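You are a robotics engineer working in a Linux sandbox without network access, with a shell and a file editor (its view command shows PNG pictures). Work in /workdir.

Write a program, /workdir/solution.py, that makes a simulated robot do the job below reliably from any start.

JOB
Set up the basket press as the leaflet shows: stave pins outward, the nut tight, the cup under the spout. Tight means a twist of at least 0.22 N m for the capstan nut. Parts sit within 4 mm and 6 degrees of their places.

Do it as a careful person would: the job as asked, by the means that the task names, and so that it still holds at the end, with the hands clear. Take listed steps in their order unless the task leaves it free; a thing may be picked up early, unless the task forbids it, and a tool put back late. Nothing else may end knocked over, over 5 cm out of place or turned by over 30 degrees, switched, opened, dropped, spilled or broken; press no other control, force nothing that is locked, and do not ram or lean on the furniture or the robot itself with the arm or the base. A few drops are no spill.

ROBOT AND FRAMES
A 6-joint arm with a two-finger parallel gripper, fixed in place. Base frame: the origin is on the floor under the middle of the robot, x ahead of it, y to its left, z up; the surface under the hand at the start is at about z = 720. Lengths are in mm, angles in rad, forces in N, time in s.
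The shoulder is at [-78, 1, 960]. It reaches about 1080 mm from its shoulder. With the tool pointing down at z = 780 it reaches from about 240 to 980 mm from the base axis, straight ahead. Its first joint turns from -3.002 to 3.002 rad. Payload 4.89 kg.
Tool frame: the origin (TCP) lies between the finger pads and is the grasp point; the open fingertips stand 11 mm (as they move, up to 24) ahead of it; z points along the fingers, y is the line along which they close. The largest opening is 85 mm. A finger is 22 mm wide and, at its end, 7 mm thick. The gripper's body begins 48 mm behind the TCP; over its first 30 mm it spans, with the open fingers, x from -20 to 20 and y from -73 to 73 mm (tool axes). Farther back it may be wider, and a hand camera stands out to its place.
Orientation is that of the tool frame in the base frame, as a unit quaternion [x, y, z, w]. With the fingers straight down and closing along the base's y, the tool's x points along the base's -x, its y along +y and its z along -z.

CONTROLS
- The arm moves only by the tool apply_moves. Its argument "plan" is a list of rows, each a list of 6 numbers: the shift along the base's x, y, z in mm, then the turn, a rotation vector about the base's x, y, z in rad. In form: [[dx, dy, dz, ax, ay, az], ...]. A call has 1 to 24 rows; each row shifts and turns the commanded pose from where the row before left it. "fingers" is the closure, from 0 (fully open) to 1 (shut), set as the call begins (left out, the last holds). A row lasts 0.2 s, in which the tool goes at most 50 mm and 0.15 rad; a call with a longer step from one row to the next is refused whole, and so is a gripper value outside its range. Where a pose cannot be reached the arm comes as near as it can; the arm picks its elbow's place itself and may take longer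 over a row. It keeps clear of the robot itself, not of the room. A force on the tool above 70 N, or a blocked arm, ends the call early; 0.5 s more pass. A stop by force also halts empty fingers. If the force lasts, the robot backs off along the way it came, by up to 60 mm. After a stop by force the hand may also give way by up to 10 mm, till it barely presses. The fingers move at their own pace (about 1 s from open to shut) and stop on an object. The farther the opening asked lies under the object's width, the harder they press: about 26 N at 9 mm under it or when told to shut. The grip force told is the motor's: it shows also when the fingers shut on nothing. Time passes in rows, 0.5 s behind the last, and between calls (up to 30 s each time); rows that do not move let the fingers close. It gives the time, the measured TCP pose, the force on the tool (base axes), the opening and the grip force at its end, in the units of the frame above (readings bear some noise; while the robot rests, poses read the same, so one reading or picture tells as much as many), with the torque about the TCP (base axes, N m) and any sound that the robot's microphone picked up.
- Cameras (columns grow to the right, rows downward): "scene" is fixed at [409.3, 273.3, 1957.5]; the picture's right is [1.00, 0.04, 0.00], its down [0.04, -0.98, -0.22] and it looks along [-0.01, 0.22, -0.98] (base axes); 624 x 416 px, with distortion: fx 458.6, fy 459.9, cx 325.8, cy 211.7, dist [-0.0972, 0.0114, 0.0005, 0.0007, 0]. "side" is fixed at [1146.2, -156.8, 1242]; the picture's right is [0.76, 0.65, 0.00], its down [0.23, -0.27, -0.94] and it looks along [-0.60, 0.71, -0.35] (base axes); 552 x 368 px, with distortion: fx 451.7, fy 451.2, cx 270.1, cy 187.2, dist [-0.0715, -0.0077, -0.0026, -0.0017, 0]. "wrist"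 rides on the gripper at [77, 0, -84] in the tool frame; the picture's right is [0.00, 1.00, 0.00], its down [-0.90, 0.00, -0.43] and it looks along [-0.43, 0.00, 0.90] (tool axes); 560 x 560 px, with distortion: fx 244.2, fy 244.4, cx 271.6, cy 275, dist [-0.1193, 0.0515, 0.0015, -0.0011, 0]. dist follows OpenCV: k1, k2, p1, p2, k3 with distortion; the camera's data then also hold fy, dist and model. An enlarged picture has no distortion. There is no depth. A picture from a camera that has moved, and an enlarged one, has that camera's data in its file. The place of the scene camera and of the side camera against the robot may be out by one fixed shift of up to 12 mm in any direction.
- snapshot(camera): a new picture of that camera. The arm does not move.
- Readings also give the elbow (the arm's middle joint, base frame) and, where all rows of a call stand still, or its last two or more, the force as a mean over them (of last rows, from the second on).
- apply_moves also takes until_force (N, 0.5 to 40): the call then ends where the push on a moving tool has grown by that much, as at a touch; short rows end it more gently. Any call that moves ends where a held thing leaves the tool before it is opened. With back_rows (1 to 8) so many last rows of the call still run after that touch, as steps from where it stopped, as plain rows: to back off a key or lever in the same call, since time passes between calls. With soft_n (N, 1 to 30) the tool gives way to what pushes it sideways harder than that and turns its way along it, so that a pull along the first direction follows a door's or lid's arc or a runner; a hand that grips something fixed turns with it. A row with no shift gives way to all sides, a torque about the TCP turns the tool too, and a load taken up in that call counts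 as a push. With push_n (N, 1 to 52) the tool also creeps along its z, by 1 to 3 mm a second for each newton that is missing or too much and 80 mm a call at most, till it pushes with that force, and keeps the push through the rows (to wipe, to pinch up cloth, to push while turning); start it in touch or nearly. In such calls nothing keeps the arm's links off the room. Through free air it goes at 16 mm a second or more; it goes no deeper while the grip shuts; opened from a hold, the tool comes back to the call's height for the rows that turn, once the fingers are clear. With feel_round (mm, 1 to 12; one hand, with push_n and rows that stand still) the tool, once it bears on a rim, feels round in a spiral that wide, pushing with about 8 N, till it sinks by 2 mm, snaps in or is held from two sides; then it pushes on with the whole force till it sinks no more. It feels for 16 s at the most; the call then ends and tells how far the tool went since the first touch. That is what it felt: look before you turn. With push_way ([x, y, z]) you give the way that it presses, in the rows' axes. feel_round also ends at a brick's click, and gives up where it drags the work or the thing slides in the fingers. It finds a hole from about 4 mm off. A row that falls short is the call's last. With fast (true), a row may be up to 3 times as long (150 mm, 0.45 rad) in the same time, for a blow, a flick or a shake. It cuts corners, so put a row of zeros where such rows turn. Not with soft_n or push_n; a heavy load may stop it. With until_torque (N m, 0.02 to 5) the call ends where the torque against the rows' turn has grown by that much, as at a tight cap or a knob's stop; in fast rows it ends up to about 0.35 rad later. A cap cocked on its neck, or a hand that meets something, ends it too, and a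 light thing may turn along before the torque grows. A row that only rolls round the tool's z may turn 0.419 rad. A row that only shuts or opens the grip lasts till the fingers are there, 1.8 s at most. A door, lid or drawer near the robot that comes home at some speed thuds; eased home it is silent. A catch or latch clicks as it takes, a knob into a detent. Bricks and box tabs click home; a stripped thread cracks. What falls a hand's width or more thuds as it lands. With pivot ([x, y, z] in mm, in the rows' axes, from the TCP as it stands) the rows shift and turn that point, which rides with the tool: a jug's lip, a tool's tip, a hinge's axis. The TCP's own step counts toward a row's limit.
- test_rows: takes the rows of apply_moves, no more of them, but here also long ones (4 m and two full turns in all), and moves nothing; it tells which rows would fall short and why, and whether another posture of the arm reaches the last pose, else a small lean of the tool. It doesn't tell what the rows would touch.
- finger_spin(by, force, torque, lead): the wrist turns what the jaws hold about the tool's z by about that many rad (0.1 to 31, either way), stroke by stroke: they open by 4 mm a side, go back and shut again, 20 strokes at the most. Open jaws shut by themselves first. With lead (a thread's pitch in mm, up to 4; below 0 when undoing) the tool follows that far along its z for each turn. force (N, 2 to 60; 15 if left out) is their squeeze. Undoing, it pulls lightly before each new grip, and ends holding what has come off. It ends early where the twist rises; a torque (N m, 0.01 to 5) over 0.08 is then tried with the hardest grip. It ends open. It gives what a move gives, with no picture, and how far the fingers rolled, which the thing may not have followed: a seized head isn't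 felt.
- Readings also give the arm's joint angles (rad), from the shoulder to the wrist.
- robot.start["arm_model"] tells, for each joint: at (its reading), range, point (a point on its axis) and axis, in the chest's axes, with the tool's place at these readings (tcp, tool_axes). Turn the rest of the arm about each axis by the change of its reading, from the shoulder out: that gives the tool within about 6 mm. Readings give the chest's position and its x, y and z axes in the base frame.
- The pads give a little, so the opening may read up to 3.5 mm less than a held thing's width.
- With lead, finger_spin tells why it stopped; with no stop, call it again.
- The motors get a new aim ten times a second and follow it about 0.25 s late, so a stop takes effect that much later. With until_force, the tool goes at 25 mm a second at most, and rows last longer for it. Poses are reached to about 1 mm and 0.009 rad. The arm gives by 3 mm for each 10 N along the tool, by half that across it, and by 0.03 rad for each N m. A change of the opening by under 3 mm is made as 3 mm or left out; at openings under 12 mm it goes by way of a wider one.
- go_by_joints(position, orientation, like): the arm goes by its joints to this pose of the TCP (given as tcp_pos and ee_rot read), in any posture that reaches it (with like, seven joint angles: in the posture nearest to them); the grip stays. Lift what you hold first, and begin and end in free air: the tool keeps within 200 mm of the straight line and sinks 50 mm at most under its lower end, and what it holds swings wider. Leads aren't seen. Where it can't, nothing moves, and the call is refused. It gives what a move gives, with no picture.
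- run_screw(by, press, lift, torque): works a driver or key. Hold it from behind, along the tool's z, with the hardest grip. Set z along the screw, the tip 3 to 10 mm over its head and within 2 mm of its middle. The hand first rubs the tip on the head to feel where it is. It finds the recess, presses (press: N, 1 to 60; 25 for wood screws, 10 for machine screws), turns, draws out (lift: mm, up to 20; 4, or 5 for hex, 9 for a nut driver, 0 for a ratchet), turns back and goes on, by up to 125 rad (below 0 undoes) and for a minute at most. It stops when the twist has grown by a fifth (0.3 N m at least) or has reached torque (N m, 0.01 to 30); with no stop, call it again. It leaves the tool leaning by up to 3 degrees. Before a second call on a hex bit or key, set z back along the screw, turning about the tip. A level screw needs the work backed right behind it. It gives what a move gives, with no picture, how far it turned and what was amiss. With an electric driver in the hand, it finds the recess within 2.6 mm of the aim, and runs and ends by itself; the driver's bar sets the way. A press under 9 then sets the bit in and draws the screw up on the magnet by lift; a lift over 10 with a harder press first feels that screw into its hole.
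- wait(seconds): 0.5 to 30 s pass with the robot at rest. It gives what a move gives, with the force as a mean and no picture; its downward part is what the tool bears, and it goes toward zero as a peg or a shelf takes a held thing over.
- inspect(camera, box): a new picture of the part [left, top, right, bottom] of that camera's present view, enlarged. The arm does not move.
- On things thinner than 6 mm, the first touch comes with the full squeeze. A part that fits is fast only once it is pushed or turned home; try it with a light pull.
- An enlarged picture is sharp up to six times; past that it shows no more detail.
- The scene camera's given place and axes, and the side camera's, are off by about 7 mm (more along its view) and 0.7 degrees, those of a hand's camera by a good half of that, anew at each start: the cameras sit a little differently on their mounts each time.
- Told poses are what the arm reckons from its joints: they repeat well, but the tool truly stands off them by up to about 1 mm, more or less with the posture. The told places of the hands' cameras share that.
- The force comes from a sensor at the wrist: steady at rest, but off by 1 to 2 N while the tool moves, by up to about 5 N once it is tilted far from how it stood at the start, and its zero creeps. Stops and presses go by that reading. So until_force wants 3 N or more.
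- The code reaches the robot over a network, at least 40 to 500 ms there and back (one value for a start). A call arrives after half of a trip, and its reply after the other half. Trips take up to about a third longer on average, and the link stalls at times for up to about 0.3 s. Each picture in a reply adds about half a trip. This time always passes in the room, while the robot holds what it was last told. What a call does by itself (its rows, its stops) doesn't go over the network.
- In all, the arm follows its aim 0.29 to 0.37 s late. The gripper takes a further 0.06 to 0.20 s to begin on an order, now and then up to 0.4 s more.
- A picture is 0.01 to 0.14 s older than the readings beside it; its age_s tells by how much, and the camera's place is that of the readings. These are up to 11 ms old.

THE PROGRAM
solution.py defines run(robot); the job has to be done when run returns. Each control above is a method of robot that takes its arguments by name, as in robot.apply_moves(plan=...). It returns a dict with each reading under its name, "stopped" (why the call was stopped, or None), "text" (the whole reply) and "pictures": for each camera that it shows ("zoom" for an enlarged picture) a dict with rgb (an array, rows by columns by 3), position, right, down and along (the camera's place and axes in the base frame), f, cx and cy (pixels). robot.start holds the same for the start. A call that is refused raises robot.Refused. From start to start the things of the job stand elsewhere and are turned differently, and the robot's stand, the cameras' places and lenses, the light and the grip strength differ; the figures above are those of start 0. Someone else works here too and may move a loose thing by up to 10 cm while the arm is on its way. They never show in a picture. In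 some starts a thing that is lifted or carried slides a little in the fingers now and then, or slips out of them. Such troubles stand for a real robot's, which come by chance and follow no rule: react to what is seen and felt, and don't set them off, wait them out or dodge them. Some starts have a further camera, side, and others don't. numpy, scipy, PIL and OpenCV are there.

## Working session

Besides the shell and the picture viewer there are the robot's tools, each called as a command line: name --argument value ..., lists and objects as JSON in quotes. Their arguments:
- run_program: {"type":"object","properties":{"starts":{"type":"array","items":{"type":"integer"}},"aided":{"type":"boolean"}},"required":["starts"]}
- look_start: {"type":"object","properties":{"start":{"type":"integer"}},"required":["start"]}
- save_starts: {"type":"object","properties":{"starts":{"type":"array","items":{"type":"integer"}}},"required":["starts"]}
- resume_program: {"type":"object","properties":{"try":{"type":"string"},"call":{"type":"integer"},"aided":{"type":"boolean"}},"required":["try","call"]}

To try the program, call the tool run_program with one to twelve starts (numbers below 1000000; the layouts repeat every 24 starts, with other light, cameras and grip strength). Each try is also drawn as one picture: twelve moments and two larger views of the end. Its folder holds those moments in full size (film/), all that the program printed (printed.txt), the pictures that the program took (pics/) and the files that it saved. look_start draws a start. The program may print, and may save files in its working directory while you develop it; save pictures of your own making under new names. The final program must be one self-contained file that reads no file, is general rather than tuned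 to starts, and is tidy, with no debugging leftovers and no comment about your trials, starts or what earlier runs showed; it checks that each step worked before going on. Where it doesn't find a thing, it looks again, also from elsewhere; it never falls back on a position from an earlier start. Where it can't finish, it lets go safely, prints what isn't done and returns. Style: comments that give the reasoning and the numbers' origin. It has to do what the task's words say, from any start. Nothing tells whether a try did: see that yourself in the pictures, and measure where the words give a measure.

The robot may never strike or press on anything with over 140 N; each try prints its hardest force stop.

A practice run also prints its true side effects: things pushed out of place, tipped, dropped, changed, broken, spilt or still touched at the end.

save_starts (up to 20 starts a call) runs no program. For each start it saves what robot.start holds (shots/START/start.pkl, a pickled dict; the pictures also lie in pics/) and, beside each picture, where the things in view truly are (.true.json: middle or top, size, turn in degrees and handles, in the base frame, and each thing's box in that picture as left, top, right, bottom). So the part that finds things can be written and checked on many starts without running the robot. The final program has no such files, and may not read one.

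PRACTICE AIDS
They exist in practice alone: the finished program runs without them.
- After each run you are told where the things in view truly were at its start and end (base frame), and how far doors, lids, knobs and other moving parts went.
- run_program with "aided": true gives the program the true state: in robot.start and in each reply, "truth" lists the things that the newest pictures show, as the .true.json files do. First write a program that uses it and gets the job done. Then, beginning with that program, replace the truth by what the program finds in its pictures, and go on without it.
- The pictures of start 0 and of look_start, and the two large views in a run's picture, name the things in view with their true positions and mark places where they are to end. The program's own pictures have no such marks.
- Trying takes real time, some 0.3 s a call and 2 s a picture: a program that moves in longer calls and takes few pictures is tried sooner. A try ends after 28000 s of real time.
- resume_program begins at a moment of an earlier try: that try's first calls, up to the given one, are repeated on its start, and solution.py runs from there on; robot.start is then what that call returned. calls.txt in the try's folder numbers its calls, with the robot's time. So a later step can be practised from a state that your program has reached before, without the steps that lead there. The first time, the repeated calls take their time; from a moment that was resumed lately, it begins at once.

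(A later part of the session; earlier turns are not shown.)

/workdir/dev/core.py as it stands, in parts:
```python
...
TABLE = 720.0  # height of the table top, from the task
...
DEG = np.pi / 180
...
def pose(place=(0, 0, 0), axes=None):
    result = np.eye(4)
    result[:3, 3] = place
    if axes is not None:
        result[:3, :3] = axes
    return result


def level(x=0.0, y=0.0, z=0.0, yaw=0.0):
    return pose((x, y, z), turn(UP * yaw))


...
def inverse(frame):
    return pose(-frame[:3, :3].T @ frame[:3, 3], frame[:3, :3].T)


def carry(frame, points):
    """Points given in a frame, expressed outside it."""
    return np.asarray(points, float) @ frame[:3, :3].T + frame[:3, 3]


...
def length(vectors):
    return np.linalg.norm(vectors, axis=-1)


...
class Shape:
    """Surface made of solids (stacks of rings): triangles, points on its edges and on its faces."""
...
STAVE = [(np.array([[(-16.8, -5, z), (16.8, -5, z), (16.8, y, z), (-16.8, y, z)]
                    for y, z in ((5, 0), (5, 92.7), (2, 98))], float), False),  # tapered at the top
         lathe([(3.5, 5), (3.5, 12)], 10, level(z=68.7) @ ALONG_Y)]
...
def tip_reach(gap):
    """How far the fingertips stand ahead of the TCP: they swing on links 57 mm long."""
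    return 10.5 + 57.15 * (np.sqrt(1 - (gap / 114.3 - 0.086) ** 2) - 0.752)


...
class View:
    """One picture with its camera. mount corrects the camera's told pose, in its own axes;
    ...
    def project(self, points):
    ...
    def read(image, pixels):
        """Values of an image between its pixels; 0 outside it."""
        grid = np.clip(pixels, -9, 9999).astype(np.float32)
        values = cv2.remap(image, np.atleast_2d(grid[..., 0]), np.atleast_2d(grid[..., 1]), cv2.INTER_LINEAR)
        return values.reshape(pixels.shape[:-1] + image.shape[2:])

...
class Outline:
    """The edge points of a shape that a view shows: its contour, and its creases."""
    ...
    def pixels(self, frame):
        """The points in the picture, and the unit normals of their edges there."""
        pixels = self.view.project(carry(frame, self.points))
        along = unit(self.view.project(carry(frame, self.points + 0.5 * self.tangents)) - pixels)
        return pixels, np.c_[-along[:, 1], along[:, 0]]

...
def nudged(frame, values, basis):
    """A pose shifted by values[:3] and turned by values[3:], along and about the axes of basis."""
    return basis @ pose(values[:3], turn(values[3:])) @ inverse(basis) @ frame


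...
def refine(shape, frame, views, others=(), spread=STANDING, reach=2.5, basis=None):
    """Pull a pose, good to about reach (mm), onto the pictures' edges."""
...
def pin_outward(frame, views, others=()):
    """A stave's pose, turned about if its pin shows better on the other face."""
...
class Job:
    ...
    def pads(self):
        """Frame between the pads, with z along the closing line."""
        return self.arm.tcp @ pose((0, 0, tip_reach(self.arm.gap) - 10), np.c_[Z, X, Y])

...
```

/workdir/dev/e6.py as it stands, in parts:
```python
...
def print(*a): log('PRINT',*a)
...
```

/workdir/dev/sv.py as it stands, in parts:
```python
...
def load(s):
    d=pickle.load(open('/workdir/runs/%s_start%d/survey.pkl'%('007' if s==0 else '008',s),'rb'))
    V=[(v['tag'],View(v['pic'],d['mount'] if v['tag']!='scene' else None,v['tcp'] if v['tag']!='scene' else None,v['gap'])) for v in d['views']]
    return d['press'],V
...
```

View /tmp/a.png

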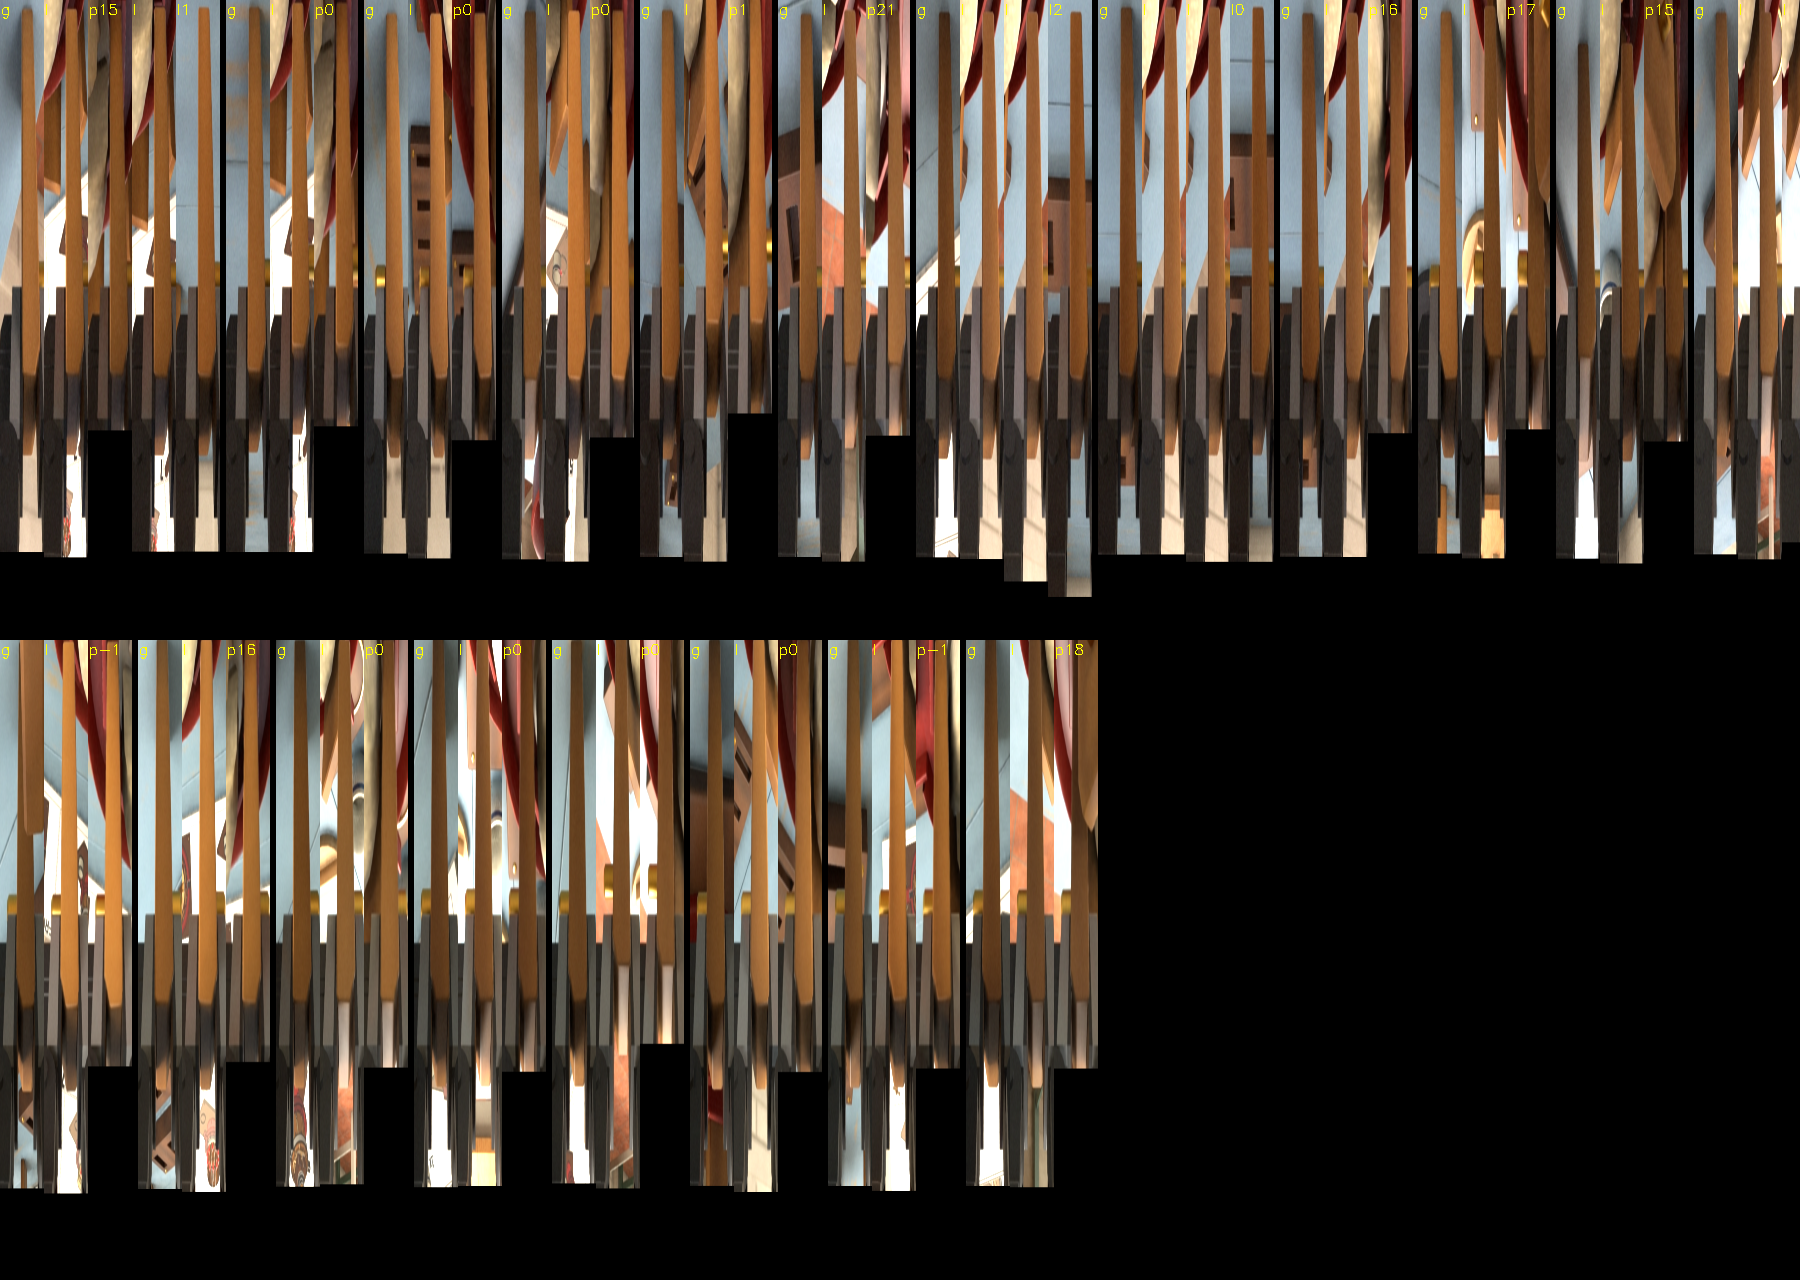

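```bash
cd /workdir/dev; cat > t11.py <<'EOF'
from sv import *
import time
D=pickle.load(open('/tmp/held.pkl','rb'))
FINE=Shape(STAVE,1.0,middle=(0,0,49))
def slide(shape,frame,view,pads,others=(),spread=(1.5,1.5,0.3,0.004,0.004,0.03)):
    frame=refine(shape,frame,[view],others,(1e-4,1e-4,0.7,0.004,0.004,1e-6),1.5,pads)
    basis=pads@level(yaw=np.arctan2(-pads[2,1],-pads[2,0]))   # x down
    o=Outline(view,shape,frame,others);pixels,normals=o.pixels(frame);points=carry(frame,o.points)
    telling=length(np.array([((view.project(points+basis[:3,k])-pixels)*normals).sum(1) for k in (0,1)]).T)
    keep=np.flatnonzero(telling>0.25*telling.max());keep=keep[::len(keep)//150+1]
    doubled=np.c_[normals[:,0]**2-normals[:,1]**2,2*normals[:,0]*normals[:,1]][keep]
    shifts=np.array([(x,y,0) for x in np.arange(-4,16,0.5) for y in np.arange(-3,3.1,0.5)])
    field=cv2.GaussianBlur(view.grain,(0,0),0.8)
    best=(-9,)
    for a in np.arange(-12,12.1,0.5)*DEG:
        p=carry(basis@level(yaw=a)@inverse(basis),points[keep])+(shifts@basis[:3,:3].T)[:,None]
        sc=(View.read(field,view.project(p))*doubled).sum(2).mean(1)-0.03*np.abs(shifts[:,1])-0.02*abs(a)/DEG-0.003*np.abs(shifts[:,0])-0.03*np.maximum(0,-shifts[:,0])
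        if sc.max()>best[0]: best=(sc.max(),shifts[sc.argmax()],a)
    f=nudged(frame,(*best[1],0,0,best[2]),basis)
    return refine(shape,f,[view],others,spread,0.8,basis),f,best[0]
def d(A,B): return np.r_[(inverse(A)@B)[:3,3],Rotation.from_matrix((inverse(A)@B)[:3,:3]).as_rotvec()/DEG]
if __name__=='__main__':
  for s in map(int,sys.argv[1:]):
    print('start',s)
    for h in D[s][1]:
        v=h[0]['view'];t=v.tcp;pads=t@pose((0,0,tip_reach(10)-10),np.c_[Z,X,Y])
        if abs(pads[2,3]-805)>2: continue
        f=level(*pads[:2,3],TABLE,np.arctan2(t[1,1],t[0,1])-np.pi/2);f=pin_outward(f,[v]);held=inverse(t)@f
        txt=''
        for it in h:
            v=it['view'];t=v.tcp;pads=t@pose((0,0,tip_reach(10)-10),np.c_[Z,X,Y])
            g,c,sc=slide(FINE,t@held,v,pads);e=d(t@held@level(z=85),g@level(z=85));e0=d(t@held,g)
            txt+=' | %s x%5.1f y%5.1f z%5.1f a%5.1f xb%5.1f s%.2f%s'%(it['e'][0],e[0],e[1],e[2],e[4],e0[0],sc,' L%.0f'%it['lower'][0] if it['lower'] else '')
        print(txt[:250])
EOF
python3 t11.py 0 2 4 5
```

```text
start 0
 | g x -1.4 y  0.3 z  0.7 a  0.0 xb -1.4 s0.51 | l x -1.2 y  0.4 z  0.7 a  0.1 xb -1.3 s0.59 | p x -2.6 y  0.4 z -0.1 a -0.6 xb -1.7 s0.61 L15
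 | g x -0.1 y -0.4 z  0.4 a -2.4 xb  3.4 s0.46 | l x  0.2 y -0.3 z  0.9 a  0.1 xb -0.0 s0.71 | p x  0.4 y -0.2 z  0.6 a  0.2 xb  0.1 s0.50 L13 | l x  0.3 y -0.3 z  1.1 a  1.0 xb -1.2 s0.64 | l x  0.3 y -0.3 z  1.0 a  0.8 xb -0.9 s0.62 L0
 | g x -0.4 y -0.3 z  0.9 a -0.4 xb  0.2 s0.62 | l x  0.9 y -0.0 z -0.1 a  0.1 xb  0.7 s0.62 | p x -0.2 y -0.2 z  0.6 a -0.1 xb -0.0 s0.64 L-0
 | g x -1.3 y -0.3 z  0.8 a  0.1 xb -1.5 s0.66 | l x -1.0 y -0.2 z  0.7 a  0.2 xb -1.3 s0.70 | p x -1.4 y -0.3 z  0.6 a  0.1 xb -1.6 s0.71 L18
 | g x -0.8 y -0.4 z  0.7 a -0.2 xb -0.4 s0.61 | l x -1.1 y -0.3 z  0.9 a -0.3 xb -0.7 s0.69 | p x -0.6 y -0.4 z  0.7 a  0.1 xb -0.8 s0.51 L0
 | g x -0.7 y -0.5 z  0.5 a -2.9 xb  3.7 s0.40 | l x  0.7 y -0.3 z  0.6 a  0.3 xb  0.2 s0.48 | p x  0.3 y -0.3 z  0.3 a  0.0 xb  0.3 s0.52 L21 | l x -0.4 y -0.3 z  1.1 a -0.2 xb -0.2 s0.49 | l x -0.1 y -0.4 z  0.9 a -0.0 xb -0.0 s0.69 L0
 | g x  0.5 y -0.3 z  0.1 a  0.2 xb  0.2 s0.52 | l x -0.4 y -0.3 z  1.1 a  0.2 xb -0.6 s0.49 | p x -0.4 y -0.3 z  0.7 a -0.1 xb -0.2 s0.47 L16
 | g x -0.7 y -0.3 z  0.9 a  0.2 xb -1.1 s0.68 | l x -1.1 y -0.3 z  1.0 a  0.2 xb -1.4 s0.65 | p x -0.5 y -0.2 z -0.6 a  3.3 xb -5.5 s0.35 L-0
 | g x -0.4 y -0.2 z  0.8 a -0.6 xb  0.5 s0.52 | l x  0.1 y -0.2 z  0.7 a -0.1 xb  0.2 s0.56 | p x  0.6 y -0.1 z  0.2 a -0.1 xb  0.7 s0.28 L16
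 | g x -0.4 y -0.3 z  0.8 a  0.2 xb -0.6 s0.69 | l x -0.9 y -0.3 z  1.0 a -0.1 xb -0.8 s0.70 | p x -0.7 y -0.4 z  0.7 a  0.1 xb -0.9 s0.50 L-0
 | g x  0.0 y -0.4 z  1.0 a -0.1 xb  0.2 s0.75 | l x  0.9 y -0.1 z  0.1 a  0.4 xb  0.4 s0.45 | l x  0.8 y -0.1 z  0.1 a  0.3 xb  0.4 s0.52 | l x  1.3 y -0.2 z -0.2 a  0.4 xb  0.8 s0.75 L2
 | g x -1.4 y  0.2 z  0.3 a -0.3 xb -1.0 s0.66 | l x -1.6 y  0.2 z  0.0 a -0.3 xb -1.3 s0.52 | p x  0.0 y -0.1 z  0.9 a  0.3 xb -0.5 s0.35 L0
 | g x  0.5 y  0.3 z  0.7 a -0.1 xb  0.6 s0.69 | l x  0.9 y  0.3 z  1.1 a -0.0 xb  1.0 s0.54 | p x  0.6 y  0.3 z  0.4 a -0.0 xb  0.6 s0.51 L-0
start 2
 | g x -1.2 y  0.2 z  0.9 a -0.2 xb -0.8 s0.68 | l x -1.1 y  0.1 z  0.9 a -0.2 xb -0.9 s0.56 | p x -0.9 y  0.1 z  0.7 a -0.1 xb -0.7 s0.44 L15 | l x -0.8 y  0.1 z  0.9 a  0.4 xb -1.4 s0.53 | l x -0.4 y  0.2 z  0.5 a  0.5 xb -1.1 s0.64 L1
 | g x -0.3 y -0.1 z  1.0 a  0.2 xb -0.6 s0.65 | l x -0.2 y -0.1 z  1.1 a  0.2 xb -0.5 s0.54 | p x -0.4 y -0.1 z  0.6 a  0.2 xb -0.8 s0.55 L-0
 | g x  0.0 y  0.2 z  0.4 a  0.2 xb -0.3 s0.51 | l x -0.4 y  0.1 z  0.5 a  0.2 xb -0.7 s0.57 | p x -0.0 y  0.1 z  0.2 a  0.3 xb -0.5 s0.52 L0
 | g x -0.8 y  0.1 z  1.1 a -0.1 xb -0.7 s0.54 | l x -1.2 y  0.1 z -7.8 a -1.5 xb  1.0 s0.43 | p x -0.5 y  0.2 z -8.7 a -1.3 xb  1.5 s0.62 L1
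 | g x -0.2 y  0.0 z  0.9 a -0.3 xb  0.3 s0.58 | l x  0.2 y  0.1 z -1.8 a -0.6 xb  1.1 s0.53 | p x  0.0 y  0.1 z -1.8 a -0.7 xb  1.0 s0.49 L21
 | g x  0.2 y  0.2 z  0.5 a -0.1 xb  0.3 s0.55 | l x -0.1 y  0.2 z  0.9 a -0.0 xb -0.1 s0.53 | l x  0.0 y  0.2 z  0.8 a  0.1 xb -0.1 s0.53 | l x  0.0 y  0.1 z  0.9 a  0.1 xb -0.1 s0.62 L2
 | g x -0.4 y  0.0 z  1.0 a  0.1 xb -0.6 s0.50 | l x -0.7 y  0.1 z  1.0 a  0.1 xb -0.8 s0.50 | l x -0.6 y  0.1 z  1.0 a  0.0 xb -0.7 s0.50 | l x -0.6 y  0.1 z  0.9 a -0.0 xb -0.5 s0.62 L-0
 | g x  0.6 y  0.1 z  0.6 a -0.1 xb  0.8 s0.53 | l x  0.5 y  0.2 z  0.9 a -0.0 xb  0.5 s0.50 | p x  0.5 y  0.2 z  0.7 a -0.1 xb  0.6 s0.53 L16
 | g x -0.5 y -0.1 z  0.5 a  0.0 xb -0.6 s0.67 | l x -0.4 y -0.1 z -3.0 a  0.5 xb -1.2 s0.47 | p x -0.5 y -0.4 z -3.2 a  0.5 xb -1.2 s0.35 L17
 | g x -0.3 y  0.1 z  1.0 a -0.4 xb  0.3 s0.52 | l x -0.1 y  0.2 z  1.0 a  0.2 xb -0.4 s0.51 | p x -0.2 y  0.1 z  1.0 a -0.1 xb -0.0 s0.20 L15
 | g x  1.2 y  0.4 z  0.1 a  0.5 xb  0.5 s0.45 | l x -0.4 y  0.1 z  0.9 a -0.3 xb  0.1 s0.42 | l x -0.4 y  0.1 z  0.9 a -0.4 xb  0.2 s0.46
start 4
 | g x  0.1 y -0.3 z  0.7 a  0.3 xb -0.5 s0.45 | l x -0.2 y -0.3 z  0.7 a -0.1 xb -0.0 s0.64 | p x -1.8 y -0.2 z -0.6 a -0.8 xb -0.7 s0.74 L-1
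 | g x  0.4 y  0.4 z -0.3 a  0.5 xb -0.4 s0.61 | l x -0.8 y  0.4 z  0.8 a  0.1 xb -1.1 s0.68 | p x -1.1 y  0.2 z  0.9 a  0.1 xb -1.3 s0.64 L16
 | g x  1.7 y  0.6 z  0.2 a  1.4 xb -0.4 s0.63 | l x  0.1 y  0.3 z  0.6 a  0.5 xb -0.6 s0.50 | p x -0.3 y  0.2 z  0.3 a  0.1 xb -0.5 s0.53 L-0
 | g x  1.0 y -0.3 z  0.5 a -0.1 xb  1.2 s0.58 | l x  0.4 y -0.3 z  0.5 a -0.6 xb  1.3 s0.48 | p x  0.1 y -0.3 z -1.5 a -5.1 xb  7.7 s0.46 L0
 | g x  0.7 y  0.1 z  0.7 a  0.2 xb  0.5 s0.17 | l x  0.6 y  0.2 z -5.7 a  0.9 xb -0.7 s0.22 | p x  0.3 y  0.2 z -7.9 a  6.4 xb -9.2 s0.18 L-0
 | g x  0.8 y -0.3 z  1.3 a  0.2 xb  0.6 s0.63 | l x  0.4 y -0.2 z  1.1 a -0.1 xb  0.6 s0.62 | p x  1.0 y -0.1 z  1.4 a  0.1 xb  0.7 s0.57 L-0
 | g x  1.3 y -0.2 z  0.9 a  0.4 xb  0.7 s0.60 | l x  0.8 y -0.3 z  0.8 a -0.1 xb  0.9 s0.55 | p x  1.1 y -0.2 z  0.9 a -0.1 xb  1.1 s0.62 L-1
 | g x  0.2 y -0.3 z  0.3 a -0.2 xb  0.5 s0.66 | l x  0.5 y -0.3 z  0.8 a -0.3 xb  1.0 s0.55 | p x  0.5 y -0.4 z  0.4 a -0.2 xb  0.8 s0.39 L18
start 5
 | g x -0.2 y  0.4 z  0.1 a  0.2 xb -0.5 s0.79 | l x  0.1 y  0.3 z -3.4 a  0.3 xb -0.4 s0.63 | p x -0.2 y  0.3 z -3.7 a -0.0 xb -0.2 s0.54 L4 | l x -0.5 y  0.3 z -3.0 a  0.5 xb -1.2 s0.63 | l x  2.5 y  0.6 z -5.3 a  1.4 xb  0.4 s0.74 L-2
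 | g x  0.9 y  0.5 z  0.5 a  0.1 xb  0.7 s0.72 | l x  0.8 y  0.3 z -1.7 a -0.2 xb  1.2 s0.68 | p x -0.0 y  0.2 z -5.9 a  0.8 xb -1.3 s0.58 L7 | l x  1.2 y  0.3 z -6.2 a -0.7 xb  2.2 s0.60 | l x  2.0 y  0.3 z -7.0 a -2.2 xb  5.4 s0.63 | l x  2.7 y  0.
 | g x  0.8 y  0.5 z  0.2 a  0.1 xb  0.6 s0.74 | l x  0.4 y  0.4 z  0.5 a  0.0 xb  0.4 s0.66 | p x  0.4 y  0.4 z  0.3 a -0.1 xb  0.6 s0.59 L-0
 | g x  0.4 y -0.5 z  1.0 a  0.3 xb -0.0 s0.69 | l x -0.4 y -0.5 z  0.8 a -0.2 xb  0.0 s0.55 | p x -0.2 y -0.5 z  0.5 a  0.0 xb -0.2 s0.55 L15 | l x -0.4 y -0.4 z  0.9 a -0.4 xb  0.2 s0.58
 | g x  1.0 y  0.4 z  0.6 a -0.0 xb  1.1 s0.25 | l x  1.6 y  0.3 z  0.4 a  0.3 xb  1.2 s0.16 | p x  0.3 y  0.4 z -6.1 a  1.5 xb -1.9 s0.27 L17
 | g x  0.5 y  0.4 z  0.2 a  0.0 xb  0.4 s0.77 | l x  0.6 y  0.3 z -2.8 a -1.1 xb  2.3 s0.52 | p x  0.0 y  0.3 z -2.6 a -0.4 xb  0.7 s0.47 L-1
 | g x  2.0 y  0.4 z  0.5 a  0.8 xb  0.8 s0.70 | l x  0.5 y  0.4 z  0.9 a -0.0 xb  0.5 s0.64 | p x  0.9 y  0.4 z  0.4 a  0.1 xb  0.8 s0.64 L0
 | g x -0.3 y -0.5 z  0.1 a -0.6 xb  0.6 s0.67 | l x -0.9 y -0.5 z -3.4 a -0.0 xb -0.8 s0.51 | l x -0.1 y -0.4 z -3.3 a  0.2 xb -0.4 s0.53 | l x -0.6 y -0.4 z -3.6 a -0.0 xb -0.5 s0.72 L-0
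 | g x -0.6 y -0.5 z  0.6 a -0.6 xb  0.2 s0.70 | l x -1.0 y -0.5 z -1.8 a  0.6 xb -1.9 s0.55 | l x -1.2 y -0.5 z -2.0 a  0.6 xb -2.1 s0.56 | l x -0.9 y -0.5 z -1.5 a  0.4 xb -1.5 s0.75 | l x -0.9 y -0.5 z -1.5 a  0.5 xb -1.6 s0.75 | l x -1.3 y -0.4 z
 | g x -0.6 y -0.4 z  0.3 a -0.6 xb  0.3 s0.72 | l x  0.2 y -0.4 z -0.1 a  3.5 xb -5.0 s0.56 | p x  0.1 y -0.5 z  0.3 a -0.2 xb  0.5 s0.55 L16
 | g x  0.8 y -0.4 z  0.9 a -0.1 xb  1.0 s0.53 | l x  0.4 y -0.5 z  0.8 a -0.0 xb  0.5 s0.70 | p x  0.5 y -0.4 z  0.8 a -0.2 xb  0.8 s0.41 L4 | l x  0.5 y -0.4 z  0.9 a -1.3 xb  2.3 s0.65 | l x -0.0 y -0.5 z  0.6 a -1.3 xb  1.9 s0.72 L-0
 | g x -0.1 y  0.3 z  0.6 a  0.0 xb -0.1 s0.75 | l x  0.9 y  0.5 z -0.4 a -3.3 xb  5.8 s0.56 | p x -0.4 y  0.2 z  0.6 a -0.0 xb -0.3 s0.52 L16 | l x  0.1 y  0.2 z  1.1 a  2.1 xb -3.1 s0.50 | l x  1.9 y  0.5 z -0.6 a  1.7 xb -0.6 s0.66 L-1
 | g x  1.7 y  0.3 z  0.0 a  0.3 xb  1.2 s0.57 | l x  0.3 y  0.3 z  1.3 a  0.0 xb  0.3 s0.55 | p x -0.6 y  0.2 z  1.7 a -0.4 xb -0.0 s0.53 L16 | l x  0.0 y  0.2 z  1.6 a  0.5 xb -0.8 s0.61
 | g x -0.6 y -0.5 z  0.4 a -0.4 xb  0.0 s0.72 | l x -0.0 y -0.4 z  0.7 a -0.3 xb  0.4 s0.66 | p x  0.6 y -0.4 z  0.8 a  0.0 xb  0.6 s0.38 L-0
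 | g x -1.0 y -0.3 z  0.3 a  0.1 xb -1.1 s0.69 | l x -0.8 y -0.4 z  0.4 a  0.1 xb -0.9 s0.53 | l x -0.8 y -0.4 z  0.3 a  0.1 xb -1.0 s0.53 | l x -1.9 y -0.3 z -0.5 a -0.2 xb -1.6 s0.70 L1
 | g x  1.2 y  0.3 z -0.4 a  0.3 xb  0.7 s0.62 | l x  0.2 y  0.3 z  0.7 a  0.2 xb -0.1 s0.51 | p x -0.1 y  0.2 z  0.7 a  0.6 xb -0.9 s0.39 L18
```

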